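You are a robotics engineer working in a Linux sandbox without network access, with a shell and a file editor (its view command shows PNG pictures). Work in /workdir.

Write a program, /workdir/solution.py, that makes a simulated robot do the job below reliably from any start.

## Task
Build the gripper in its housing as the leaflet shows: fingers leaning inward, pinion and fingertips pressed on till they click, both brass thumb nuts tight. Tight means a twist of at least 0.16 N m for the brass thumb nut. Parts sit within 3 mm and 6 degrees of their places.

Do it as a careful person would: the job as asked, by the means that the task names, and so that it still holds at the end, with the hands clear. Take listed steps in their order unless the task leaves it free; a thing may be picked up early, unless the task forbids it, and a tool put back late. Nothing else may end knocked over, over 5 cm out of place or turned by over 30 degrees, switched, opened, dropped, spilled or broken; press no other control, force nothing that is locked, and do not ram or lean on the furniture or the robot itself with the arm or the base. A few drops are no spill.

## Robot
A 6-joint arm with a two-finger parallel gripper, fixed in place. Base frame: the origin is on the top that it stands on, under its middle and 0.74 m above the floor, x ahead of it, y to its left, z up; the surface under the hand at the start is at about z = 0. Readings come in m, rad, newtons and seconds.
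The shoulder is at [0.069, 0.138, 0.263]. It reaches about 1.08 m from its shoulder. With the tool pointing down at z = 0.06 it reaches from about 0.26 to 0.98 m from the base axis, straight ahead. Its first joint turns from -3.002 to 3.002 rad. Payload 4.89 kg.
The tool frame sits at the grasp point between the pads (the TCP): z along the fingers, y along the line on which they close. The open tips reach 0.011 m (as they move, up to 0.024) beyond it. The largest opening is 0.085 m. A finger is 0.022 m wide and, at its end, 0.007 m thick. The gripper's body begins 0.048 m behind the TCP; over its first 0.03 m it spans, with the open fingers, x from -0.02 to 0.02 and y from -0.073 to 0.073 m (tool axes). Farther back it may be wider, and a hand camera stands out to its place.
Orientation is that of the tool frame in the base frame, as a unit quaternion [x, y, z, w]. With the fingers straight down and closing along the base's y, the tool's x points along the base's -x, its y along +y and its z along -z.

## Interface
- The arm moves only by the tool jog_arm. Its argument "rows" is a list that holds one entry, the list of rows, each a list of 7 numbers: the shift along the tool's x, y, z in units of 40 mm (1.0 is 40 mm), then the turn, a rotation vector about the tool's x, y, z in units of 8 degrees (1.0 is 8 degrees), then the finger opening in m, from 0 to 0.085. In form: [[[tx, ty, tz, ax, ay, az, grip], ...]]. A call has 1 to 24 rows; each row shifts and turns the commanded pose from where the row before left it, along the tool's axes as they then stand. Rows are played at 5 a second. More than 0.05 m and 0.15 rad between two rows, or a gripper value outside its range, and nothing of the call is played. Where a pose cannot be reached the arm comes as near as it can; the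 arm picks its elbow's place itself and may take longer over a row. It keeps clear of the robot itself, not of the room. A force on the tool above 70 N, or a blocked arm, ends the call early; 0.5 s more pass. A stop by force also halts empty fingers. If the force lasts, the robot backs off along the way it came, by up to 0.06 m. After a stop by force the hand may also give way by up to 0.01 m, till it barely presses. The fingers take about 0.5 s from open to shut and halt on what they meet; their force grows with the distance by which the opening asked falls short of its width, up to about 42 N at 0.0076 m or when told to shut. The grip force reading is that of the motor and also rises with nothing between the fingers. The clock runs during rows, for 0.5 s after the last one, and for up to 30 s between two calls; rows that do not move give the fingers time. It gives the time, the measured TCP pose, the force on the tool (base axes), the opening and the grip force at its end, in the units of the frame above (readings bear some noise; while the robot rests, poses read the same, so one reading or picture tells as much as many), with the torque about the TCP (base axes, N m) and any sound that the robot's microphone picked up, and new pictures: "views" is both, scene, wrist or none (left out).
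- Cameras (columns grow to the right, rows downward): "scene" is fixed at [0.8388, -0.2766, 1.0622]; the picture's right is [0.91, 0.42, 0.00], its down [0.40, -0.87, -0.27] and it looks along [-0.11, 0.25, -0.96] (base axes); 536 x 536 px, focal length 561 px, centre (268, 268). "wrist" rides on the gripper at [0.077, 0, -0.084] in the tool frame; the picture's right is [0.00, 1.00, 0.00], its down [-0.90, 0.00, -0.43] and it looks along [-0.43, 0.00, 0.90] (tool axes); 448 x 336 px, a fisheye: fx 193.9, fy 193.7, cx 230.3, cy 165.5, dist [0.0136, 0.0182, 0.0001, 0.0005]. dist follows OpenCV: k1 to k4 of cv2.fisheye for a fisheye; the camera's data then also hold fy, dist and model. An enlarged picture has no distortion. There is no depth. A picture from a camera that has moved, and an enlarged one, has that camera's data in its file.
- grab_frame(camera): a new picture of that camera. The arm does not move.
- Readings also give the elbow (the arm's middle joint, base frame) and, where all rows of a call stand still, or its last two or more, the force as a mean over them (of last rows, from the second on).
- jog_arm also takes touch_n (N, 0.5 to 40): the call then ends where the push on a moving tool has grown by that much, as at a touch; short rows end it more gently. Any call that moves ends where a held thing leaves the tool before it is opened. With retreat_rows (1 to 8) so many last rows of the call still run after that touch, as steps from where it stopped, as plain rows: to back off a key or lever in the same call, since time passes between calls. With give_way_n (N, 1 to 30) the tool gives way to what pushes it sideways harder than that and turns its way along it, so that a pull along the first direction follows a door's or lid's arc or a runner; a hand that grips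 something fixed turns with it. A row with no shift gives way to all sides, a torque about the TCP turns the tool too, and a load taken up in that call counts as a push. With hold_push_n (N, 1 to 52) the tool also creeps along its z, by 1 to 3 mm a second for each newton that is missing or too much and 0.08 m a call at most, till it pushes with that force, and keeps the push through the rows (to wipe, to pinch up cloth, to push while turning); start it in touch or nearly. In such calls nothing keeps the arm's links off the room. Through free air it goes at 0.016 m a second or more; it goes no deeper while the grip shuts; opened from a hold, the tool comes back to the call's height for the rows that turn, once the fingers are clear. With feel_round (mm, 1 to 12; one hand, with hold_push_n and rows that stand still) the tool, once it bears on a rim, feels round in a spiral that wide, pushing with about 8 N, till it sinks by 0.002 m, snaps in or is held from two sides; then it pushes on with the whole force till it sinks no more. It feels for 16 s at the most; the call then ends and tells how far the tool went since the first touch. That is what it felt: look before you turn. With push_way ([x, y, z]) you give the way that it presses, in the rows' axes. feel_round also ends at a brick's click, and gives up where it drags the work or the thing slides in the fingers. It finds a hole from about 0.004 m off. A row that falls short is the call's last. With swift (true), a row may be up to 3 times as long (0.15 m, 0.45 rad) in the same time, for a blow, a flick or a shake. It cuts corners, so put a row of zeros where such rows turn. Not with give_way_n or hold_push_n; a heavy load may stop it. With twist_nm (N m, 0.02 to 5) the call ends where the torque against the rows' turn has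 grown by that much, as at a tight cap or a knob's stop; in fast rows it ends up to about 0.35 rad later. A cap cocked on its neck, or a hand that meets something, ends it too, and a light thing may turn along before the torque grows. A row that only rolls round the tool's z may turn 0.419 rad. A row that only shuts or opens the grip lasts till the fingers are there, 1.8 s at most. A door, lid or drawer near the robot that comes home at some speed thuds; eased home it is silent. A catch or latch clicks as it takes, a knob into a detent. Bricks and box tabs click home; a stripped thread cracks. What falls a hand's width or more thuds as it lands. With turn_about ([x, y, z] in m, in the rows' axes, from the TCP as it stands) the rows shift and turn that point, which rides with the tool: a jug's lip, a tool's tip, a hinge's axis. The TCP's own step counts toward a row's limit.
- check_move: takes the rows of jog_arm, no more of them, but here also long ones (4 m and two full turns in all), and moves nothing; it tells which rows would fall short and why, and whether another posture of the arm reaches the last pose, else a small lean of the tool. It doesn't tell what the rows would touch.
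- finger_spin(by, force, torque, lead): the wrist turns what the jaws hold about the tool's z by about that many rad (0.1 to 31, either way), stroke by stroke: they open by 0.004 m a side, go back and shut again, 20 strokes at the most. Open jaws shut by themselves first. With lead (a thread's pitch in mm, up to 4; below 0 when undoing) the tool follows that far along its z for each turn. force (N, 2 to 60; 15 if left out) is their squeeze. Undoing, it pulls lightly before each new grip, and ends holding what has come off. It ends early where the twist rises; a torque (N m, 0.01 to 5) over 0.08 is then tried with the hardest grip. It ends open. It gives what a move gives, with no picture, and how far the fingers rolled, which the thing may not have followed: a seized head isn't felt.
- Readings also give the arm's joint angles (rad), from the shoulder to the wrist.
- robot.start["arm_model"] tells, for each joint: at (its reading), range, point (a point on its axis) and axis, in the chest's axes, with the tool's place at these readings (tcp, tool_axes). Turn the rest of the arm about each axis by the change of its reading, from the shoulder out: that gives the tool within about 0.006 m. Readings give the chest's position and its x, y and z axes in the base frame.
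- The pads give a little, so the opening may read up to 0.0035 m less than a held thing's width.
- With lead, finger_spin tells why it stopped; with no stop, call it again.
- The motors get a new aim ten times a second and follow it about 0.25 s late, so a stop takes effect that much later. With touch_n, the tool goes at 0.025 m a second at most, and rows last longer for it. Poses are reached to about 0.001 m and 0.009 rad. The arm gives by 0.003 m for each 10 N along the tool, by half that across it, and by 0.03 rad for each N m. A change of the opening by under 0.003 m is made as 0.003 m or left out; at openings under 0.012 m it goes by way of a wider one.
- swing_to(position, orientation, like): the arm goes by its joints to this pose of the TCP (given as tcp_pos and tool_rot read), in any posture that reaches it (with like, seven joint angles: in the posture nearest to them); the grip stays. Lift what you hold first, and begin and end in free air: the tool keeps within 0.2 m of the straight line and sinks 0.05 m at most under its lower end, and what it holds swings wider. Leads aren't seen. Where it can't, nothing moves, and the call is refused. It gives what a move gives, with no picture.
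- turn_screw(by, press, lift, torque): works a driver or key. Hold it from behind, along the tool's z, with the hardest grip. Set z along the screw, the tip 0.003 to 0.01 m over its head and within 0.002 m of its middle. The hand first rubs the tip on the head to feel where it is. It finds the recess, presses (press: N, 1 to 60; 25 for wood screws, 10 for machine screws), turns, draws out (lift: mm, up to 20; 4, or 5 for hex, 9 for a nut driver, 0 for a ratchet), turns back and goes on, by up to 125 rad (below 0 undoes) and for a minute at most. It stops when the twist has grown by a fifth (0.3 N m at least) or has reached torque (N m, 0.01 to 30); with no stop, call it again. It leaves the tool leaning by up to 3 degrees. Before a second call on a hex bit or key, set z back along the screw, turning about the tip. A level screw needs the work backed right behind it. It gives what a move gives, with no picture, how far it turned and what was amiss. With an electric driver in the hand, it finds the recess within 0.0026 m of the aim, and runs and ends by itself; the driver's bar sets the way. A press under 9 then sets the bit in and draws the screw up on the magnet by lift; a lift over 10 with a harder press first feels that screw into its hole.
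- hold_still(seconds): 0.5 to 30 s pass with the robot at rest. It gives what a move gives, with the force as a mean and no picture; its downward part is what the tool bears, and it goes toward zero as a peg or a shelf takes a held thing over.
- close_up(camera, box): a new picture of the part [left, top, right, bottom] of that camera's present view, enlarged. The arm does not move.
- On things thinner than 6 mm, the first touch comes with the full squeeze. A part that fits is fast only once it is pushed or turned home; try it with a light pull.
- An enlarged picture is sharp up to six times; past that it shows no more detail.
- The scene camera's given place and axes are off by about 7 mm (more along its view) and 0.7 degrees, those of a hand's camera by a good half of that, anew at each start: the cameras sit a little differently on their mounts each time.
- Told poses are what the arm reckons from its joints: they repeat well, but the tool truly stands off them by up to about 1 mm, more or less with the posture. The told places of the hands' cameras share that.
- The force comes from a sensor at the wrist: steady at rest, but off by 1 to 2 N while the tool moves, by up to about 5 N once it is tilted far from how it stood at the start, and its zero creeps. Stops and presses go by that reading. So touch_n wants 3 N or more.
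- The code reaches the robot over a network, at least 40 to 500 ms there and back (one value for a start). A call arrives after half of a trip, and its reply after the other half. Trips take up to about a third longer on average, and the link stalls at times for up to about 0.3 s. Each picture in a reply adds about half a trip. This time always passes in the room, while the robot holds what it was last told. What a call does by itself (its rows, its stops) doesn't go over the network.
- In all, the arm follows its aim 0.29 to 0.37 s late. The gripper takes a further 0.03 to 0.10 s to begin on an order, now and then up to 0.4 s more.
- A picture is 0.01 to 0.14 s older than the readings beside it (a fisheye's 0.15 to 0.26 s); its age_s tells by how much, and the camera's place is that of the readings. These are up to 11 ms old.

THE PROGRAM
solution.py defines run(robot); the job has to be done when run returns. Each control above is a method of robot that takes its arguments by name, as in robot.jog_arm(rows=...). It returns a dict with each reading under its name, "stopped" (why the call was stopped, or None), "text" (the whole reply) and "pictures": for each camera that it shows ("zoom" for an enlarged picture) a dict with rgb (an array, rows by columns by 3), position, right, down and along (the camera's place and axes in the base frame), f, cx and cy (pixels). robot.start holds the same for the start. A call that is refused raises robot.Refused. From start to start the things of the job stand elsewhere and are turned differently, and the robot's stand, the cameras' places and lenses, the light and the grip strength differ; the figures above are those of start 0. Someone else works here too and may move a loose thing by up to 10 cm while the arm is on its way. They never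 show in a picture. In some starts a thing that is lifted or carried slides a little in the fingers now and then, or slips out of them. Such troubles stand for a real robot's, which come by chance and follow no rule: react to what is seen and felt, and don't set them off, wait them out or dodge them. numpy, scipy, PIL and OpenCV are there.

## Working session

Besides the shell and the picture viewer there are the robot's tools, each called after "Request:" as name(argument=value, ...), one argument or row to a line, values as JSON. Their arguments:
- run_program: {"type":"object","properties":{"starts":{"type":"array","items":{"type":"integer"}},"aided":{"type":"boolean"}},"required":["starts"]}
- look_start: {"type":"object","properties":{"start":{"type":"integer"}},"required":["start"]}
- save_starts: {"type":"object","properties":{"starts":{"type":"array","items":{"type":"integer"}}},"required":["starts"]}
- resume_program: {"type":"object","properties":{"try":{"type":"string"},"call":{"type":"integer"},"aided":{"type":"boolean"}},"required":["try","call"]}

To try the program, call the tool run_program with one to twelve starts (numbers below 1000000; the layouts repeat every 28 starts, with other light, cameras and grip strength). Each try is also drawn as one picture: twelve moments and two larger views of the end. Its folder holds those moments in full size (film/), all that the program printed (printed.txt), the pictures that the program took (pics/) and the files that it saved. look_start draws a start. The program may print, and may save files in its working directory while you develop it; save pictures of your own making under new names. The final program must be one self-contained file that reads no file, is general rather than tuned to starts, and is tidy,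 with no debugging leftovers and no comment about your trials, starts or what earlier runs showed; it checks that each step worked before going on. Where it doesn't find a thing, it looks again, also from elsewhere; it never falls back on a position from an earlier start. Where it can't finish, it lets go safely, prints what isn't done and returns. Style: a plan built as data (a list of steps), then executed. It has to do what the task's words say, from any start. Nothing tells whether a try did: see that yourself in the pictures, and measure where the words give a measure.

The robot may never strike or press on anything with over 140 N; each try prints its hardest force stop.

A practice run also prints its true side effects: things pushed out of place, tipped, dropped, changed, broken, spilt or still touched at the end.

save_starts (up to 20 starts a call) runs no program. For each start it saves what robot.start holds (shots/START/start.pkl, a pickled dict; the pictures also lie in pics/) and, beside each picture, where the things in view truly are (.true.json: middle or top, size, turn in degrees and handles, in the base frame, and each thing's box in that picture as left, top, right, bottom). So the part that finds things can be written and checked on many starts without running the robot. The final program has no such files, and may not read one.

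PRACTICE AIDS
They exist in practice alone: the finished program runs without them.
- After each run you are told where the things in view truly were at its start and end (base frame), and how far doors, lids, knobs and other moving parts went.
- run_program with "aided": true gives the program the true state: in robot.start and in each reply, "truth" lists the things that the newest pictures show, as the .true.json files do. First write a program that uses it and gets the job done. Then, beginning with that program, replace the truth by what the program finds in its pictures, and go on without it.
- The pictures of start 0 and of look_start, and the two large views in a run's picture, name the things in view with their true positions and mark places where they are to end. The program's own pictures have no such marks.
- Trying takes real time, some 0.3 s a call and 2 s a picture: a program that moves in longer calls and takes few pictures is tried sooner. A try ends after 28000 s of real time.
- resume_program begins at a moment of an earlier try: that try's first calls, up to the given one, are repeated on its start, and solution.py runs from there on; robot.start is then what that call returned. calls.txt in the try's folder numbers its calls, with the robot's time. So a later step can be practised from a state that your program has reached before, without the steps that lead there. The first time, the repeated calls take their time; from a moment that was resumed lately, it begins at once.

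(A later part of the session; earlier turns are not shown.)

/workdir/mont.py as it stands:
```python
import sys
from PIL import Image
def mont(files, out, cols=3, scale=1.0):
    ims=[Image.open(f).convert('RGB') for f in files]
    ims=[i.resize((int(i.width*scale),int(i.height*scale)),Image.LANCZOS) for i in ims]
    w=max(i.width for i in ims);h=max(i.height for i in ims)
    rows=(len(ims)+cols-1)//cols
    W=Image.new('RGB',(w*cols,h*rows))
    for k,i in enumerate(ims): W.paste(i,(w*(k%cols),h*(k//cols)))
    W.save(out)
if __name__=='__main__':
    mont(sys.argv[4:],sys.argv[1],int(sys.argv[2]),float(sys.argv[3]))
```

```bash
cd /workdir && ls -la . src dev runs
```

```text
.:
total 72
drwxr-xr-x  8 agent agent  4096 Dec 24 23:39 .
drwxr-xr-x 22 root  root   4096 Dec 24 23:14 ..
-rwxr-xr-x  1 agent agent   147 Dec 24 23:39 build.sh
drwxr-xr-x  2 agent agent  4096 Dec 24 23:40 dev
-rw-r--r--  1 agent agent   528 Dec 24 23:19 mont.py
drwxr-xr-x  2 agent agent  4096 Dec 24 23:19 pics
drwxr-xr-x  7 agent agent  4096 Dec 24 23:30 runs
drwxr-xr-x 30 agent agent  4096 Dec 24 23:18 shots
-rw-r--r--  1 agent agent 25971 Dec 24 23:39 solution.py
drwxr-xr-x  2 agent agent  4096 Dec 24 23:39 src
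drwxr-xr-x  3 agent agent  4096 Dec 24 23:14 start0

dev:
total 108
drwxr-xr-x 2 agent agent  4096 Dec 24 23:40 .
drwxr-xr-x 8 agent agent  4096 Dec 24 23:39 ..
-rw-r--r-- 1 agent agent  4658 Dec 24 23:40 H28.pkl
-rw-r--r-- 1 agent agent  3178 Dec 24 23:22 base.py
-rw-r--r-- 1 agent agent   874 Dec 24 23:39 dbg.py
-rw-r--r-- 1 agent agent   599 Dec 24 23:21 e1.py
-rw-r--r-- 1 agent agent  1339 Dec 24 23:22 e2.py
-rw-r--r-- 1 agent agent   547 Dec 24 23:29 e3.py
-rw-r--r-- 1 agent agent  1583 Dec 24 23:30 e4.py
-rw-r--r-- 1 agent agent   543 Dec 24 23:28 h8.pkl
-rw-r--r-- 1 agent agent   612 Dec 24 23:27 m1.py
-rw-r--r-- 1 agent agent  1845 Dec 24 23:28 m2.py
-rw-r--r-- 1 agent agent  1328 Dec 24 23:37 m3.py
-rw-r--r-- 1 agent agent  2472 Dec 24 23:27 measure.py
-rw-r--r-- 1 agent agent  3441 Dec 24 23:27 models.py
-rw-r--r-- 1 agent agent  2196 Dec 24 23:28 parts8.pkl
-rw-r--r-- 1 agent agent 25971 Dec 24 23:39 sol.py
-rw-r--r-- 1 agent agent  1053 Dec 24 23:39 t1.py
-rw-r--r-- 1 agent agent  5222 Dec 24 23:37 vis.py

runs:
total 28
drwxr-xr-x 7 agent agent 4096 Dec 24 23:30 .
drwxr-xr-x 8 agent agent 4096 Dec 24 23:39 ..
drwxr-xr-x 4 agent agent 4096 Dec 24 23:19 003_start0
drwxr-xr-x 4 agent agent 4096 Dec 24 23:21 004_start0
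drwxr-xr-x 4 agent agent 4096 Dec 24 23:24 005_start8
drwxr-xr-x 4 agent agent 4096 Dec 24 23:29 006_start8
drwxr-xr-x 4 agent agent 4096 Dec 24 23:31 007_start7

src:
total 40
drwxr-xr-x 2 agent agent  4096 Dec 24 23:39 .
drwxr-xr-x 8 agent agent  4096 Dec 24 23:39 ..
-rw-r--r-- 1 agent agent  2101 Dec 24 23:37 00_head.py
-rw-r--r-- 1 agent agent  9402 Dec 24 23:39 10_shapes.py
-rw-r--r-- 1 agent agent  2490 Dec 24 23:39 20_kinds.py
-rw-r--r-- 1 agent agent 11978 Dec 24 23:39 30_vision.py
```

```bash
cd /workdir && cat src/00_head.py src/10_shapes.py src/20_kinds.py
```

```text
"""Builds the rack-and-pinion gripper of the leaflet in its housing.

Every part is known as a shape. The shapes are fitted to the edges in the
pictures: on the table, in the fingers and once put in. The job is a list of
steps (PLAN); each step fetches a part, puts it in and checks the result.
Lengths are in metres, except in the shape tables, which are in millimetres.
"""
from dataclasses import dataclass
from itertools import product

import cv2
import numpy as np
from numpy.linalg import inv, norm
from scipy.spatial import ConvexHull
from scipy.spatial.transform import Rotation

MM = 0.001
DEG = np.pi / 180
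EX, EY, EZ = np.eye(3)


class Trouble(Exception):
    """Something did not go as it should."""


# ---------------------------------------------------------------- frames

def frame(shift=(0, 0, 0), turn=(0, 0, 0)):
    """A pose as a 4 x 4 matrix, from a shift and a rotation vector."""
    pose = np.eye(4)
    pose[:3, :3] = cv2.Rodrigues(np.array(turn, float))[0]
    pose[:3, 3] = shift
    return pose


def axes_frame(x, y, z, origin):
    pose = np.eye(4)
    pose[:3] = np.column_stack([x, y, z, origin])
    return pose


def spin(angle):
    return frame(turn=(0, 0, angle))


def raised(pose, height):
    return frame((0, 0, height)) @ pose


def apply(pose, points):
    return np.asarray(points) @ pose[:3, :3].T + pose[:3, 3]


def turn_of(pose):
    return Rotation.from_matrix(pose[:3, :3]).as_rotvec()


def unit(vector):
    return vector / (norm(vector, axis=-1, keepdims=True) + 1e-12)


def swing(start, end):
    """The shortest rotation vector that takes one direction to another."""
    axis = np.cross(start, end)
    angle = np.arctan2(norm(axis), start @ end)
    return angle * (unit(axis) if norm(axis) > 1e-9 else EY)


def apart(a, b):
    """The distance and the angle between two poses."""
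    return norm(a[:3, 3] - b[:3, 3]), norm(turn_of(inv(a) @ b))


def nudged(pose, pivot, change):
    """The pose shifted by change[:3] and turned by change[3:] about the pivot."""
    return frame(pivot + change[:3], change[3:6]) @ frame(-pivot) @ pose


# ---------------------------------------------------------------- shapes

def rect(x0, x1, y0, y1, z):
    return [(x0, y0, z), (x1, y0, z), (x1, y1, z), (x0, y1, z)]


def box(x0, x1, y0, y1, z0, z1):
    return rect(x0, x1, y0, y1, z0) + rect(x0, x1, y0, y1, z1)


def ring(radius, z, y=0.0, sides=20):
    angles = np.arange(sides) * 2 * np.pi / sides
    return [(radius * np.cos(a), y + radius * np.sin(a), z) for a in angles]


def rod(radius, z0, z1, y=0.0, sides=20):
    return ring(radius, z0, y, sides) + ring(radius, z1, y, sides)


def rounded(corners, radius):
    """The solid that balls of this radius span when set at the corners."""
    ball = unit(np.array([p for p in product((-1, 0, 1), repeat=3) if any(p)], float))
    return (np.array(corners, float)[:, None] + radius * ball).reshape(-1, 3)


def loop(points, normal):
    """Lines round the points, drawn on a face with this normal."""
    return [(a, b, normal) for a, b in zip(points, points[1:] + points[:1])]


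def belt(x0, x1, y0, y1, z):
    """Lines round the four sides of a box."""
    sides = zip(loop(rect(x0, x1, y0, y1, z), None), (-EY, EX, EY, -EX))
    return [(a, b, normal) for (a, b, _), normal in sides]


class Shape:
    """A union of convex solids, with lines drawn on it (given in millimetres).

    It keeps points along its edges, to be matched with pictures, and points
    on its skin, to read its colour and to keep the hand clear of it.
    """

    def __init__(self, solids, lines=(), spacing=0.8):
        hulls = [ConvexHull(np.array(solid, float) * MM) for solid in solids]
        planes = [np.unique(hull.equations.round(7), axis=0) for hull in hulls]
        self.planes = np.vstack(planes)
        self.first_plane = np.cumsum([0] + [len(p) for p in planes[:-1]])
        self.solids = [hull.points[hull.vertices] for hull in hulls]
        self.corners = np.vstack(self.solids)
        self.middle = (self.corners.min(0) + self.corners.max(0)) / 2
        self.radius = norm(self.corners - self.middle, axis=1).max()
        self.mass_centre = np.average([hull.points.mean(0) for hull in hulls], 0,
                                      [hull.volume for hull in hulls])
        self._sample_edges(hulls, lines, spacing * MM)
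        self._sample_skin(hulls, 4 * spacing * MM)

    def _sample_edges(self, hulls, lines, spacing):
        edges = [(np.array(a) * MM, np.array(b) * MM, n, n) for a, b, n in lines]
        for hull in hulls:
            normals = hull.equations[:, :3]
            for (face, corner), other in np.ndenumerate(hull.neighbors):
                if face < other and normals[face] @ normals[other] < 0.9999:
                    ends = hull.points[np.delete(hull.simplices[face], corner)]
                    edges.append((*ends, normals[face], normals[other]))
        samples = []
        for a, b, left, right in edges:
            count = round(norm(b - a) / spacing)
            samples += [(a + (b - a) * (i + 0.5) / count, unit(b - a), left, right)
                        for i in range(count)]
        points, along, left, right = np.array(samples, float).transpose(1, 0, 2)
        bend = (left * right).sum(1)
        drawn = bend > 0.9999
        outer = np.ones(len(points), bool)
        for own, other in ((left, right), (right, left)):
            onto_face = unit(own * bend[:, None] - other)
            outer &= self.distance(points + 0.1 * MM * (own + onto_face)) > 0
        keep = outer | drawn
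        self.points, self.along = points[keep], along[keep]
        self.left, self.right = left[keep], right[keep]
        self.sharp = (drawn | (bend < 0.75))[keep]

    def _sample_skin(self, hulls, spacing):
        random = np.random.default_rng(0)
        points, normals = [], []
        for hull in hulls:
            faces = hull.points[hull.simplices]
            areas = norm(np.cross(faces[:, 1] - faces[:, 0], faces[:, 2] - faces[:, 0]), axis=1)
            chosen = random.choice(len(faces), int(hull.area / spacing ** 2) + 1, p=areas / areas.sum())
            weights = random.dirichlet(np.ones(3), len(chosen))
            points.append(np.einsum("nk,nkd->nd", weights, faces[chosen]))
            normals.append(hull.equations[chosen, :3])
        points, normals = np.vstack(points), np.vstack(normals)
        outer = self.distance(points + 0.1 * MM * normals) > 0
        self.skin, self.skin_normals = points[outer], normals[outer]
        outline = np.vstack([self.corners, self.points])
        _, distinct = np.unique(np.round(outline / spacing), axis=0, return_index=True)
        self.cloud = np.vstack([self.skin, outline[distinct]])

    def distance(self, points):
        """How far the points lie outside (a lower bound); below zero inside."""
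        heights = points @ self.planes[:, :3].T + self.planes[:, 3]
        return np.maximum.reduceat(heights, self.first_plane, axis=1).min(1)

    def hides(self, eye, points, margin=-0.15 * MM):
        """Whether the shape, grown by the margin, lies between the eye and each point."""
        if not len(points):
            return np.zeros(0, bool)
        rate = (points - eye) @ self.planes[:, :3].T
        rate[abs(rate) < 1e-12] = 1e-12
        crossing = (margin - self.planes[:, :3] @ eye - self.planes[:, 3]) / rate
        enter = np.maximum.reduceat(np.where(rate < 0, crossing, 0), self.first_plane, axis=1)
        leave = np.minimum.reduceat(np.where(rate > 0, crossing, 1), self.first_plane, axis=1)
        return (np.maximum(enter, 0) < np.minimum(leave, 1)).any(1)

    def edges_seen(self, eye, most=2000):
        """The indices of the edge points that show from this eye (in the shape's frame)."""
        rays = eye - self.points
        left, right = (rays * self.left).sum(1) > 0, (rays * self.right).sum(1) > 0
        facing = np.flatnonzero((left != right) | (left & self.sharp))
        facing = facing[::len(facing) // most + 1]
        return facing[~self.hides(eye, self.points[facing])]

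    def skin_seen(self, eye):
        facing = self.skin[(unit(eye - self.skin) * self.skin_normals).sum(1) > 0.2]
        return facing[~self.hides(eye, facing)]


def housing_shape():
    """Origin on the table under the pinion's axis; the servo's pocket lies toward +x."""
    solids = [box(-45.8, -10.3, -10.2, 10.2, 27, 46.2), box(30.2, 45.8, -10.2, 10.2, 27, 46.2),
              box(-10.3, 30.2, -10.2, 10.2, 27, 32)]
    for s in (1, -1):
        solids += [box(-75.4, 75.4, s * 31.6, s * 34.6, 27, 79.5),
                   box(-75.4, 75.4, s * 16.4, s * 31.6, 27, 69.8),
                   box(s * 45.8, s * 75.4, -16.4, 16.4, 27, 69.8),
                   box(-45.8, 45.8, s * 10.2, s * 16.4, 27, 46.2),
                   box(-13.6, 13.6, s * 34.6, s * 56.5, 62.7, 79.5),
                   rod(3, 79.5, 90, s * 45.9, 12) + ring(2.1, 92, s * 45.9, 12)]
    return Shape(solids, spacing=1.2)


def servo_shape():
    outline = (-9.75, 29.7, -9.7, 9.7)
    solids = [box(*outline, 0.2, 35.6), rod(7.5, 35.6, 37.9), rod(3, 37.9, 42.5) + ring(2.25, 43.9)]
    return Shape(solids, belt(*outline, 10) + belt(*outline, 26.4))


def pinion_shape():
    """Eighteen teeth, with a gap on the x axis and so a tooth on the y axis."""
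    flank = ((15.1, 1.75), (18.06, 1.3), (19.75, 0.53))
    tooth = [(x, s * y, z) for x, y in flank for s in (1, -1) for z in (0, 9)]
    teeth = [apply(spin((10 + 20 * i) * DEG), tooth) for i in range(18)]
    return Shape([rod(15.6, 0, 9, sides=36)] + teeth, loop(ring(3.3, 9), EZ) + loop(ring(3.3, 0), -EZ))


def rack_shape():
    """Origin under the post; the toothed bar runs along +x."""
    solids = [box(-7.9, 74.7, -30.8, -20.4, 0, 8.1), box(-7.9, 8, -20.4, 10, 0, 8.1),
              box(-6, 6, -5, 5, 8.1, 30) + rect(-4.9, 4.9, -3.9, 3.9, 32.1)]
    flank = ((2.27, -20.4), (0.72, -16.15))
    for x in 12.05 + 6.27 * np.arange(10):
        solids.append([(x + s * half, y, z) for half, y in flank for s in (1, -1) for z in (0, 8.1)])
    return Shape(solids)


def cover_shape():
    corner = [(15.7 + 10.1 * np.cos(a), 46.5 + 10.1 * np.sin(a)) for a in np.linspace(0, np.pi / 2, 5)]
    plate = [(i * x, j * y, z) for x, y in corner for i in (1, -1) for j in (1, -1) for z in (0, 4.8)]
    holes = [line for y in (45.9, -45.9) for z, normal in ((4.8, EZ), (0, -EZ))
             for line in loop(ring(3.75, z, y), normal)]
    return Shape([plate, box(-12.5, 12.5, -7.8, 7.8, 4.8, 16.6)], holes)


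def nut_shape():
    bore = loop(ring(3.3, 13.1), EZ) + loop(ring(3.3, 0), -EZ)
    return Shape([rod(10.85, 4.1, 13.1, sides=32), rod(7.7, 0, 4.1)], bore)


def finger_shape():
    """Origin at the mouth of the socket; the finger leans toward +x."""
    knee = rect(-8.95, 8.95, -8.35, 8.35, 26)
    head = rect(2.9, 17.05, -8.35, 8.35, 54.7) + [(17.05, -8.35, 43.7), (17.05, 8.35, 43.7)]
    solids = [rounded(rect(-8.95, 8.95, -8.35, 8.35, 1.2) + knee, 1.2), rounded(knee + head, 1.2),
              box(6, 14, -5, 5, 55.9, 63.1) + rect(7, 13, -4, 4, 64)]
    return Shape(solids, loop(rect(-6.4, 6.4, -5.4, 5.4, 0), -EZ))


def tip_shape():
    """Origin at the mouth of the socket; both x faces are ribbed."""
    ribs = [((s * 8.1, -6.5, z), (s * 8.1, 6.5, z), s * EX) for s in (1, -1) for z in (12.5, 16, 19.5)]
    solids = [box(-7.85, 7.85, -9.3, 9.3, 0, 8.8), rounded(box(-6.1, 6.1, -7.5, 7.5, 10.8, 20.9), 2)]
    return Shape(solids, loop(rect(-4.6, 4.6, -5.5, 5.5, 0), -EZ) + ribs)


@dataclass(eq=False)
class Kind:
    """A kind of part: its shape and colour, and where it can be gripped."""

    name: str
    shape: Shape
    colour: str
    fold: int = 1           # it looks the same this many times in a turn about its z
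    grips: tuple = ()       # (centre in mm, closing axis, width in mm)
    flip: float = None      # the height of its middle in mm, if it is the same upside down

    def __post_init__(self):
        self.twins = [spin(2 * np.pi * i / self.fold) for i in range(self.fold)]
        if self.flip:
            self.twins += [twin @ frame((0, 0, 2 * self.flip * MM), np.pi * EX) for twin in self.twins]
        self.rests = self._rests()

    def _rests(self):
        """The poses in which it can lie on the table, centred on the origin; upright first."""
        hull = ConvexHull(self.shape.corners)
        downs, rests = [], []
        for down in [-EZ, *np.unique(hull.equations[:, :3].round(4), axis=0)]:
            pose = frame(turn=swing(unit(down), -EZ))
            corners = apply(pose, hull.points)
            feet = corners[corners[:, 2] < corners[:, 2].min() + 0.15 * MM, :2]
            base = cv2.convexHull((feet / MM).astype(np.float32))
            weight = apply(pose, self.shape.mass_centre)[:2] / MM
            known = any(twin[:3, :3] @ down @ other > 0.99 for other in downs for twin in self.twins)
            if not known and (not rests or cv2.pointPolygonTest(base, weight.tolist(), True) > 0.4):
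                downs.append(down)
                lift = -corners[:, 2].min() if rests else 0
                rests.append(frame((*-apply(pose, self.shape.middle)[:2], lift)) @ pose)
        return rests


HOUSING = Kind("housing", housing_shape(), "dark")
SERVO = Kind("servo", servo_shape(), "dark", 1, (((10, 0, 29), EX, 40), ((10, 0, 27), EY, 20)))
PINION = Kind("pinion", pinion_shape(), "yellow", 18, (((0, 0, 4.5), EX, 39.2),), flip=4.5)
RACK = Kind("rack", rack_shape(), "grey", 1, (((0, 0, 19), EX, 12), ((0, 0, 19), EY, 10)))
COVER = Kind("cover plate", cover_shape(), "grey", 2, (((0, 0, 11), EY, 16), ((0, 0, 11), EX, 26)))
NUT = Kind("thumb nut", nut_shape(), "yellow", 32, (((0, 0, 8.5), EX, 22),))
FINGER = Kind("finger", finger_shape(), "orange", 1, (((7, 0, 44), EY, 19.2), ((0, 0, 16), EX, 20.4)))
TIP = Kind("fingertip", tip_shape(), "teal", 2, (((0, 0, 14), EY, 19), ((0, 0, 14), EX, 16.4)))
ROLLER = Kind("roller of the next kit", Shape([rod(6.5, 0, 16)], loop(ring(3.3, 16), EZ)), "yellow", 20)
```

```bash
cd /workdir && cat src/30_vision.py dev/base.py dev/dbg.py build.sh
```

```text
# ---------------------------------------------------------------- pictures

def camera_pose(picture):
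    pose = axes_frame(picture["right"], picture["down"], picture["along"], picture["position"])
    return frame(pose[:3, 3], turn_of(pose))


class View:
    """An undistorted picture, its camera, and the bodies (shape, pose) that may be in the way."""

    def __init__(self, rgb, camera, focal, centre, blockers=()):
        self.rgb, self.camera, self.focal = rgb, camera, focal
        self.centre = np.array(centre, float) - 0.5
        self.eye = camera[:3, 3]
        self.blockers = list(blockers)
        self.smooth = cv2.GaussianBlur(rgb.astype(np.float32), (0, 0), 0.8)

    def pixels(self, points):
        local = (points - self.eye) @ self.camera[:3, :3]
        return self.centre + self.focal * local[..., :2] / np.maximum(local[..., 2:], 1e-3)

    def point_at(self, pixel, height):
        """The point at this height that the pixel shows."""
        ray = self.camera[:3, :3] @ [*(pixel - self.centre), self.focal]
        return self.eye + ray * (height - self.eye[2]) / min(ray[2], -1e-3)

    def pixel_size(self, point):
        return (point - self.eye) @ self.camera[:3, 2] / self.focal

    def shows(self, points):
        """Which points are in the picture and not behind a blocker."""
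        pixels = self.pixels(points)
        shown = ((pixels > 3) & (pixels < np.array(self.rgb.shape[1::-1]) - 4)).all(1)
        for shape, pose in self.blockers:
            back = inv(pose)
            shown[shown] = ~shape.hides(apply(back, self.eye), apply(back, points[shown]), 0.5 * MM)
        return shown

    def outline(self, shape, pose, chosen):
        """The pixels of these edge points, and the edges' normals there."""
        pixels = self.pixels(apply(pose, shape.points[chosen]))
        ahead = self.pixels(apply(pose, shape.points[chosen] + 0.1 * MM * shape.along[chosen]))
        return pixels, unit(ahead - pixels)[:, ::-1] * (1, -1)

    def read(self, pixels, image=None):
        pixels = np.asarray(pixels, np.float32).reshape(len(pixels), -1, 2)
        return cv2.remap(self.smooth if image is None else image, pixels, None,
                         cv2.INTER_LINEAR, borderMode=cv2.BORDER_REPLICATE)

    def find_edges(self, pixels, normals, reach):
        """How far along each normal the likeliest edge lies, and a weight for it."""
        steps = np.arange(-np.ceil(reach) - 2, np.ceil(reach) + 3)
        lines = pixels[:, None] + normals[:, None] * steps[:, None]
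        along = normals[:, None, ::-1] * (1, -1)
        profile = sum(self.read(lines + along * side) for side in (-1.5, 0, 1.5)) / 3
        slope = norm(profile[:, 2:] - profile[:, :-2], axis=2) / 2
        before, here, after = slope[:, :-2], slope[:, 1:-1], slope[:, 2:]
        steps = steps[2:-2]
        merit = (here >= before) * (here >= after) * np.sqrt(here) * np.exp(-(steps / reach) ** 2)
        best = np.arange(len(pixels)), merit.argmax(1)
        curve = np.minimum(before[best] - 2 * here[best] + after[best], -1e-6)
        offsets = steps[best[1]] + np.clip((before[best] - after[best]) / (2 * curve), -0.5, 0.5)
        return offsets, (merit[best] > 0) * np.clip((here[best] - 1.5) / 6, 0, 1)

    def grain(self, blur=1.0):
        """The edges' directions as complex numbers of doubled angle, up to 1 in size."""
        dx, dy = (cv2.Sobel(self.smooth, -1, *order, scale=1 / 8) for order in ((1, 0), (0, 1)))
        xx, xy, yy = (cv2.GaussianBlur((a * b).sum(2), (0, 0), blur)
                      for a, b in ((dx, dx), (dx, dy), (dy, dy)))
        return (xx - yy + 2j * xy) / (xx + yy + 4 * np.median(xx + yy) + 25)

    def overhead(self, point, half_width, step):
        """The surroundings of a point, as if the camera looked straight down."""
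        size = 2 * int(half_width / step) + 1
        focal = (self.eye[2] - point[2]) / step
        camera = axes_frame(EX, -EY, -EZ, self.eye)
        grid = np.mgrid[:size, :size].transpose(2, 1, 0) - size // 2
        places = point + step * grid @ np.array([EX, -EY])
        blur = 0.4 * step / self.pixel_size(point)
        rgb = self.read(self.pixels(places), cv2.GaussianBlur(self.rgb, (0, 0), blur))
        return View(rgb, camera, focal, size / 2 - (point - self.eye)[:2] * (1, -1) / step)

    def colour_mask(self, colour):
        hue, depth, light = cv2.cvtColor(self.smooth, cv2.COLOR_RGB2HSV).transpose(2, 0, 1)
        hue = (hue + 20) % 360 - 20
        dark = light < 0.55 * np.percentile(light, 70)
        vivid = (depth > 0.4) & (light > 25)
        return {"orange": vivid & (hue > 9) & (hue < 31),
                "yellow": (depth > 0.3) & (light > 25) & (hue > 31) & (hue < 70),
                "teal": vivid & (hue > 150) & (hue < 195),
                "dark": (dark & (depth < 0.55)) | (vivid & (hue < 9)),
                "grey": (depth < 0.33) & (light > 0.3 * np.percentile(light, 70))}[colour]

    def cover_mask(self, bodies, margin):
        """The pixels that the bodies cover, grown by so many pixels."""
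        mask = np.zeros(self.rgb.shape[:2], np.uint8)
        for shape, pose in bodies:
            for solid in shape.solids:
                pixels = np.clip(self.pixels(apply(pose, solid)), -5000, 5000)
                cv2.fillConvexPoly(mask, cv2.convexHull(pixels.round().astype(np.int32)), 1)
        return cv2.dilate(mask, np.ones((2 * margin + 1,) * 2, np.uint8)) > 0


def edges_in(view, shape, pose):
    chosen = shape.edges_seen(apply(inv(pose), view.eye))
    return chosen[view.shows(apply(pose, shape.points[chosen]))]


def fit_edges(shape, views, place, spread, reach):
    """Find the numbers x for which the shape at place(x, view) lies on the views' edges.

    Each number is expected within its spread of zero; reach is how far off
    the edges may be at first.
    """
    spread = np.array(spread, float)
    x = np.zeros(len(spread))
    for reach in np.geomspace(reach, 0.4 * MM, 8):
        slopes, misses, weights, scales = [], [], [], []
        for view in views:
            pose = place(x * spread, view)
            chosen = edges_in(view, shape, pose)
            if len(chosen) < 10:
                continue
            pixels, normals = view.outline(shape, pose, chosen)
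            span = max(2.0, reach / view.pixel_size(apply(pose, shape.middle)))
            miss, weight = view.find_edges(pixels, normals, span)
            moved = [view.pixels(apply(place((x + 0.01 * step) * spread, view), shape.points[chosen]))
                     for step in np.eye(len(x))]
            slopes.append(((np.array(moved) - pixels) * normals).sum(2).T / 0.01)
            misses.append(miss)
            weights.append(0.2 * weight)
            scales.append(np.full(len(miss), span / 3))
        if not slopes:
            break
        slope, miss, weight, scale = map(np.concatenate, (slopes, misses, weights, scales))
        change = np.zeros(len(x))
        for _ in range(5):
            trusted = slope.T * weight / (1 + ((slope @ change - miss) / scale) ** 2) ** 2
            change = np.linalg.solve(trusted @ slope + np.eye(len(x)), trusted @ miss - x)
        x += change
    return x * spread


def fit_pose(shape, views, pose, spread, reach, axes=np.eye(4)):
    """The pose, refined; the spread holds three shifts and three turns in the given axes."""
    pivot, basis = apply(pose, shape.middle), axes[:3, :3]

    def place(x, _):
        return nudged(pose, pivot, np.r_[basis @ x[:3], basis @ x[3:]])

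    return place(fit_edges(shape, views, place, spread, reach), None)


def support(view, kind, pose):
    """How well the picture bears out a part in this pose, from 0 to 1."""
    shape = kind.shape
    facing = shape.edges_seen(apply(inv(pose), view.eye))
    chosen = facing[view.shows(apply(pose, shape.points[facing]))]
    skin = apply(pose, shape.skin_seen(apply(inv(pose), view.eye)))
    skin = skin[view.shows(skin)]
    if len(chosen) < 20 or not len(skin):
        return 0.0
    pixels, normals = view.outline(shape, pose, chosen)
    slack = max(0.8, 0.3 * MM / view.pixel_size(apply(pose, shape.middle)))
    miss, weight = view.find_edges(pixels, normals, 2 * slack)
    columns, rows = pixels.round().astype(int).T
    grain = view.grain()[rows, columns] * (normals @ (1, -1j)) ** 2
    on_edge = (abs(miss) < slack) & (weight > 0) & (abs(np.angle(grain)) < 50 * DEG)
    columns, rows = view.pixels(skin).round().astype(int).T
    coloured = view.colour_mask(kind.colour)[rows, columns].mean()
    return on_edge.mean() * min(1.0, coloured / 0.7) * min(1.0, len(chosen) / len(facing) / 0.4)


ON_TABLE = (10 * MM, 10 * MM, 0.05 * MM, 1e-5, 1e-5, 10 * DEG)


def match(view, kind, near, radius, rests, tries=4):
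    """The best (support, pose) of a part that lies on the table within the radius of a point."""
    shape = kind.shape
    step = np.clip(shape.radius / 25, 0.6 * MM, 1.8 * MM)
    shifts = int(radius / step) + 1
    guesses = []
    for index, rest in enumerate(rests):
        middle = np.array([near[0], near[1], near[2] + apply(rest, shape.middle)[2]])
        slant = norm(middle - view.eye) / (view.eye[2] - middle[2])
        top = view.overhead(middle, radius + 1.15 * slant * shape.radius + 3 * step, step)
        windows = np.lib.stride_tricks.sliding_window_view(
            top.grain().astype(np.complex64), (2 * shifts + 1,) * 2)
        period = 2 * np.pi / (kind.fold if abs(rest[2, 2]) > 0.99 else 1)
        yaws = np.linspace(0, period, int(period * shape.radius / step / 2.5) + 2)[:-1]
        found = []
        for yaw in yaws:
            pose = frame(near, yaw * EZ) @ rest
            chosen = shape.edges_seen(apply(inv(pose), view.eye), 300)
            pixels, normals = top.outline(shape, pose, chosen)
            columns, rows = np.clip(pixels.round().astype(int) - shifts, 0, len(windows) - 1).T
            wanted = ((normals @ (1, -1j)) ** 2).astype(np.complex64)
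            scores = np.tensordot(wanted, windows[rows, columns], 1).real / len(chosen)
            row, column = np.unravel_index(scores.argmax(), scores.shape)
            found.append((scores.max(), frame((step * (column - shifts), step * (shifts - row), 0)) @ pose))
        guesses += [(score, pose) for i, (score, pose) in enumerate(found)
                    if score >= found[i - 1][0] and score >= found[(i + 1) % len(found)][0]]
    guesses.sort(key=lambda guess: -guess[0])
    poses = [fit_pose(shape, [view], pose, ON_TABLE, 2.5 * step)
             for score, pose in guesses[:tries] if score >= 0.75 * guesses[0][0] - 1e-3]
    return max(((support(view, kind, pose), pose) for pose in poses),
               key=lambda result: result[0], default=(0.0, frame(near)))


def clusters(evidence, width, least, most=12):
    """The pixels round which the evidence is thickest, in windows of this width."""
    evidence = evidence.astype(np.float32)
    width = max(3, int(width))
    for _ in range(most):
        density = cv2.blur(evidence, (width, width), borderType=cv2.BORDER_CONSTANT)
        if density.max() < least:
            return
        row, column = np.unravel_index(density.argmax(), density.shape)
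        top, left = max(0, row - width // 2), max(0, column - width // 2)
        window = evidence[top:row + width // 2 + 1, left:column + width // 2 + 1]
        yield np.argwhere(window).mean(0)[::-1] + (left, top)
        window[:] = 0


def find_housing(view):
    """The best (support, pose) of the housing among the dark things on a light ground."""
    width = 0.11 / view.pixel_size(view.point_at(view.centre, 0))
    light = view.smooth.max(2)
    ground = cv2.morphologyEx(light, cv2.MORPH_CLOSE, np.ones((int(width),) * 2, np.uint8))
    spots = (view.point_at(pixel, 0.06) * (1, 1, 0) for pixel in clusters(light < 0.65 * ground, width, 0.3, 6))
    return max((match(view, HOUSING, spot, 0.04, HOUSING.rests[:1]) for spot in spots),
               key=lambda result: result[0], default=(0.0, None))


import numpy as np, pickle, json, cv2
from scipy.spatial.transform import Rotation as Rot
np.set_printoptions(precision=4, suppress=True, linewidth=170)
def unit(v):
    v=np.asarray(v,float); return v/np.linalg.norm(v)
def pose(R,p):
    T=np.eye(4); T[:3,:3]=R; T[:3,3]=p; return T
def rz(a): return Rot.from_rotvec([0,0,a]).as_matrix()
def ry(a): return Rot.from_rotvec([0,a,0]).as_matrix()
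def rx(a): return Rot.from_rotvec([a,0,0]).as_matrix()
DOWN=np.diag([-1.,1,-1])
def tool_of(r): return pose(Rot.from_quat(r['tool_rot']).as_matrix(), r['tcp_pos'])
class Arm:
    def __init__(s,robot):
        s.r=robot; s.last=robot.start; s.grip=0.085; s.log=[]
    @property
    def T(s): return tool_of(s.last)
    def rows(s,A,B,step=0.04,turn=0.14,grip=None):
        rv=Rot.from_matrix(A[:3,:3].T@B[:3,:3]).as_rotvec(); d=B[:3,3]-A[:3,3]
        n=int(max(1,np.ceil(np.linalg.norm(d)/step),np.ceil(np.linalg.norm(rv)/turn)))
        out=[]
        for i in range(n):
            R=A[:3,:3]@Rot.from_rotvec(rv*i/n).as_matrix()
            out.append([*(R.T@d/n/0.04),*(rv/n/np.radians(8)),s.grip if grip is None else grip])
        return [[float(x) for x in r] for r in out]
    def jog(s,rows,**k):
        for i in range(0,len(rows),24):
            s.last=s.r.jog_arm(rows=[rows[i:i+24]],**k)
            if s.last['stopped']: print('STOP',s.last['stopped']); break
        return s.last
    def go(s,B,step=0.04,turn=0.14,**k):
        return s.jog(s.rows(s.T,B,step,turn),**k)
    def err(s,B):
        T=s.T; return (T[:3,3]-B[:3,3])*1000, np.degrees(Rot.from_matrix(T[:3,:3]@B[:3,:3].T).as_rotvec())
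    def fingers(s,g,n=3):
        s.grip=g; return s.jog([[0,0,0,0,0,0,g]]*n)
    def zoom(s,P,rad,tag='',cam='wrist'):
        st=s.r.start['pictures'][cam]
        R0=np.array([st['right'],st['down'],st['along']]).T
        C=pose(R0,st['position'])
        if cam=='wrist': C=s.T@np.linalg.inv(tool_of(s.r.start))@C
        q=C[:3,:3].T@(np.asarray(P)-C[:3,3])
        H,W=st['rgb'].shape[:2]
        if cam=='wrist':
            th=np.arctan2(np.hypot(q[0],q[1]),q[2]); k=st['dist']
            td=th*(1+k[0]*th**2+k[1]*th**4+k[2]*th**6+k[3]*th**8)
            u=np.array([st['cx'],st['cy']])+st['f']*td*q[:2]/max(1e-9,np.hypot(q[0],q[1]))
        else: u=np.array([st['cx'],st['cy']])+st['f']*q[:2]/q[2]
        h=max(st['f']*rad/np.linalg.norm(q),H/12); w=h
        box=[max(0,u[0]-w),max(0,u[1]-h),min(W,u[0]+w),min(H,u[1]+h)]
        r=s.r.close_up(camera=cam,box=[int(round(b)) for b in box])
        p=dict(r['pictures']['zoom']); p['T']=s.T; p['tag']=tag; p['box']=box; p['cam']=cam; p['q']=s.last['joint angles']; p['gap']=s.last['finger_gap']
        s.log.append(p); return p
    def save(s,name): pickle.dump(s.log,open(name,'wb'))
CAMT=np.array([0.077,0,-0.084]); CAMZ=unit([-0.43,0,0.903])
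def viewpose(P,az,tilt,dist):
    R=rz(az)@ry(-tilt)@DOWN
    return pose(R,np.asarray(P)-R@(CAMT+CAMZ*dist))
def reach(T):
    z=T[:3,2]; P5=T[:3,3]-0.242*z-[0.06,0,0.263]
    q1=np.arctan2(P5[1],P5[0])-np.arcsin(0.134/np.hypot(P5[0],P5[1]))
    a=np.array([-np.sin(q1),np.cos(q1),0]); b=unit(np.cross(z,a))
    P4=P5-0.1*b-0.134*a
    return np.linalg.norm(P4)
import pickle, numpy as np, cv2, json, time, sys
from PIL import Image
from sol import *
np.set_printoptions(precision=2,suppress=True,linewidth=170)
def overlay(view,items,scale=1,text=''):
    im=cv2.resize(view.rgb,None,fx=scale,fy=scale,interpolation=cv2.INTER_CUBIC).copy()
    for sh,pose in items:
        for u in view.pixels(apply(pose,sh.points[edges_in(view,sh,pose)])):
            x,y=np.round((u+.5)*scale-.5).astype(int); im[y:y+1,x:x+1]=(0,255,0)
    cv2.putText(im,text,(3,14),0,0.45,(255,0,0),1)
    return im
def sheet(tiles,out,cols,size=None):
    size=size or tiles[0].shape[0]
    tiles=[cv2.resize(t,(size,size),interpolation=cv2.INTER_AREA) if t.shape[:2]!=(size,size) else t for t in tiles]
    while len(tiles)%cols: tiles.append(tiles[0]*0)
    Image.fromarray(np.vstack([np.hstack(tiles[i:i+cols]) for i in range(0,len(tiles),cols)])).save(out)
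#!/bin/bash
cd /workdir; cat src/[0-9]*.py > dev/sol.py
if [ -n "$1" ]; then cat dev/sol.py "$@" > solution.py; else cp dev/sol.py solution.py; fi
```

View /workdir/start0/pics/000_scene.png

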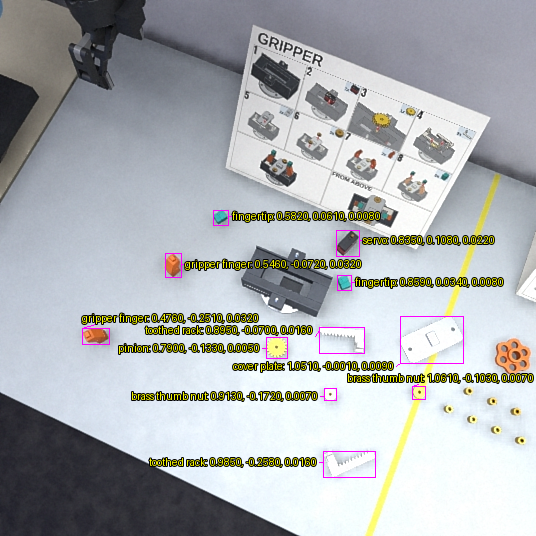

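```bash
cd /workdir && ls pics runs/003_start0/pics runs/003_start0 | head -80; python3 -c "
import pickle
s=pickle.load(open('shots/0/start.pkl','rb'))
for k,v in s.items():
    if k!='pictures': print(k, v if k!='text' else v[:3000])
for c,p in s['pictures'].items(): print(c,{k:(v if k!='rgb' else v.shape) for k,v in p.items()})
"; python3 -c "
import json
for t in json.load(open('/workdir/shots/0/pics/000_scene.true.json')): print(t)
" | cut -c1-400
```

```text
pics:
m1.png
m2.png

runs/003_start0:
calls.txt
film
film.png
pics
printed.txt
solution.py

runs/003_start0/pics:
000_scene.json
000_scene.png
000_wrist.json
000_wrist.png
001_zoom.json
001_zoom.png
002_zoom.json
002_zoom.png
003_zoom.json
003_zoom.png
004_zoom.json
004_zoom.png
005_zoom.json
005_zoom.png
006_zoom.json
006_zoom.png
007_zoom.json
007_zoom.png
008_zoom.json
008_zoom.png
009_zoom.json
009_zoom.png
010_zoom.json
010_zoom.png
011_zoom.json
011_zoom.png
012_zoom.json
012_zoom.png
stopped None
text time_s: 0.0
tcp_pos: [0.4342, 0.1103, 0.3712]
tool_rot: [0.0, 1.0, 0.0, 0.0]
force: [0.0, 0.0, 0.0]
torque: [0.0, 0.0, 0.0]
finger_gap: 0.0851
grasp_force: 0.1
joint angles: [-0.065, -0.29, 0.0, 2.007, 1.717, 1.571, -0.065]
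elbow: [-0.061, 0.015, 0.6699]
chest position: [0.0003, 0.0001, 0.2628]
chest axes: [[1.0, 0.0, 0.0], [0.0, 1.0, 0.0], [0.0, 0.0, 1.0]]
time_s 0.0
tcp_pos [0.4342, 0.1103, 0.3712]
tool_rot [0.0, 1.0, 0.0, 0.0]
force [0.0, 0.0, 0.0]
torque [0.0, 0.0, 0.0]
finger_gap 0.0851
grasp_force 0.1
joint angles [-0.065, -0.29, 0.0, 2.007, 1.717, 1.571, -0.065]
elbow [-0.061, 0.015, 0.6699]
chest position [0.0003, 0.0001, 0.2628]
chest axes [[1.0, 0.0, 0.0], [0.0, 1.0, 0.0], [0.0, 0.0, 1.0]]
arm_model {'at': [-0.06388, -0.2892, 0.0, 2.00626, 1.71723, 1.57097, -0.0637], 'range': [[-2.96706, 2.96706], [-1.65806, 1.95477], [0.0, 0.0], [0.03491, 2.86234], [-1.15192, 4.76475], [-2.96706, 2.96706], [-3.05433, 3.05433]], 'point': [[0.06, 0.0, 0.0], [0.0688, 0.1377, 0.0], [0.0688, 0.1377, 0.0], [-0.0605, 0.0147, 0.4074], [0.3265, -0.01, 0.3502], [0.3346, 0.1167, 0.3502], [0.4344, 0.1103, 0.2503]], 'axis': [[0.0, 0.0, 1.0], [0.0638, 0.998, 0.0], [0.0, 0.0, 0.0], [0.0638, 0.998, 0.0], [-0.0638, -0.998, 0.0], [-0.998, 0.0638, -0.0001], [0.0001, -0.0002, -1.0]], 'slides': [False, False, False, False, False, False, False], 'tcp': [0.4344, 0.1103, 0.1082], 'tool_axes': [[-1.0, 0.0002, -0.0001], [0.0002, 1.0, -0.0002], [0.0001, -0.0002, -1.0]]}
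scene {'position': array([ 0.8388, -0.2766,  1.0622]), 'right': array([0.9082, 0.4186, 0.    ]), 'down': array([ 0.4026, -0.8734, -0.274 ]), 'along': array([-0.1147,  0.2489, -0.9617]), 'f': 561.2, 'cx': 268.0, 'cy': 268.0, 'age_s': 0.025, 'rgb': (536, 536, 3)}
wrist {'position': array([0.3575, 0.1108, 0.4563]), 'right': array([9.0e-04, 1.0e+00, 1.1e-03]), 'down': array([ 0.903 , -0.0013,  0.4296]), 'along': array([ 4.296e-01,  6.000e-04, -9.030e-01]), 'f': 193.9, 'cx': 230.3, 'cy': 165.5, 'fy': 193.7, 'dist': array([0.0136, 0.0182, 0.0001, 0.0005]), 'model': 'fisheye', 'age_s': 0.176, 'rgb': (336, 448, 3)}
time_s
things
```

```bash
cd /workdir && python3 mont.py /tmp/m.png 3 0.8 runs/003_start0/pics/00[1-9]_zoom.png && python3 -c "
import json
d=json.load(open('/workdir/shots/0/pics/000_scene.true.json'))
for t in d['things']: print(t)
" | cut -c1-330
```

```text
{'name': 'servo', 'centre': [0.835, 0.108, 0.022], 'size': [0.04, 0.02, 0.044], 'yaw': -110.0, 'tilt': 0, 'foot_top_z': [0.0, 0.044], 'box': [336, 230, 359, 256]}
{'name': 'toothed rack', 'centre': [0.985, -0.258, 0.016], 'size': [0.083, 0.041, 0.032], 'yaw': 47.0, 'tilt': 0, 'foot_top_z': [0.0, 0.032], 'box': [323, 451, 375, 477]}
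{'name': 'gripper finger', 'centre': [0.546, -0.072, 0.032], 'size': [0.028, 0.019, 0.064], 'yaw': 69.0, 'tilt': 0, 'foot_top_z': [0.0, 0.064], 'box': [165, 253, 181, 277]}
{'name': 'toothed rack', 'centre': [0.895, -0.07, 0.016], 'size': [0.083, 0.041, 0.032], 'yaw': -162.0, 'tilt': 0, 'foot_top_z': [0.0, 0.032], 'box': [319, 327, 364, 353]}
{'name': 'gripper finger', 'centre': [0.476, -0.251, 0.032], 'size': [0.028, 0.019, 0.064], 'yaw': -125.0, 'tilt': 0, 'foot_top_z': [0.0, 0.064], 'box': [82, 328, 109, 344]}
{'name': 'cover plate', 'centre': [1.051, -0.001, 0.009], 'size': [0.052, 0.114, 0.017], 'yaw': -42.0, 'tilt': 0, 'foot_top_z': [0.0, 0.017], 'box': [400, 316, 463, 363]}
{'name': 'pinion', 'centre': [0.79, -0.133, 0.005], 'size': [0.039, 0.04, 0.009], 'yaw': -107.0, 'tilt': 0, 'foot_top_z': [0.0, 0.009], 'box': [266, 337, 287, 358]}
{'name': 'fingertip', 'centre': [0.582, 0.061, 0.008], 'size': [0.016, 0.019, 0.023], 'yaw': 58.0, 'tilt': 90, 'foot_top_z': [0.0, 0.016], 'box': [213, 210, 228, 225]}
{'name': 'fingertip', 'centre': [0.859, 0.034, 0.008], 'size': [0.016, 0.019, 0.023], 'yaw': 134.0, 'tilt': 90, 'foot_top_z': [0.0, 0.016], 'box': [337, 275, 351, 290]}
{'name': 'brass thumb nut', 'centre': [0.913, -0.172, 0.007], 'size': [0.022, 0.022, 0.013], 'yaw': 144.0, 'tilt': 0, 'foot_top_z': [0.0, 0.013], 'box': [324, 388, 336, 400]}
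{'name': 'brass thumb nut', 'centre': [1.061, -0.103, 0.007], 'size': [0.022, 0.022, 0.013], 'yaw': 143.0, 'tilt': 0, 'foot_top_z': [0.0, 0.013], 'box': [412, 386, 425, 399]}
```

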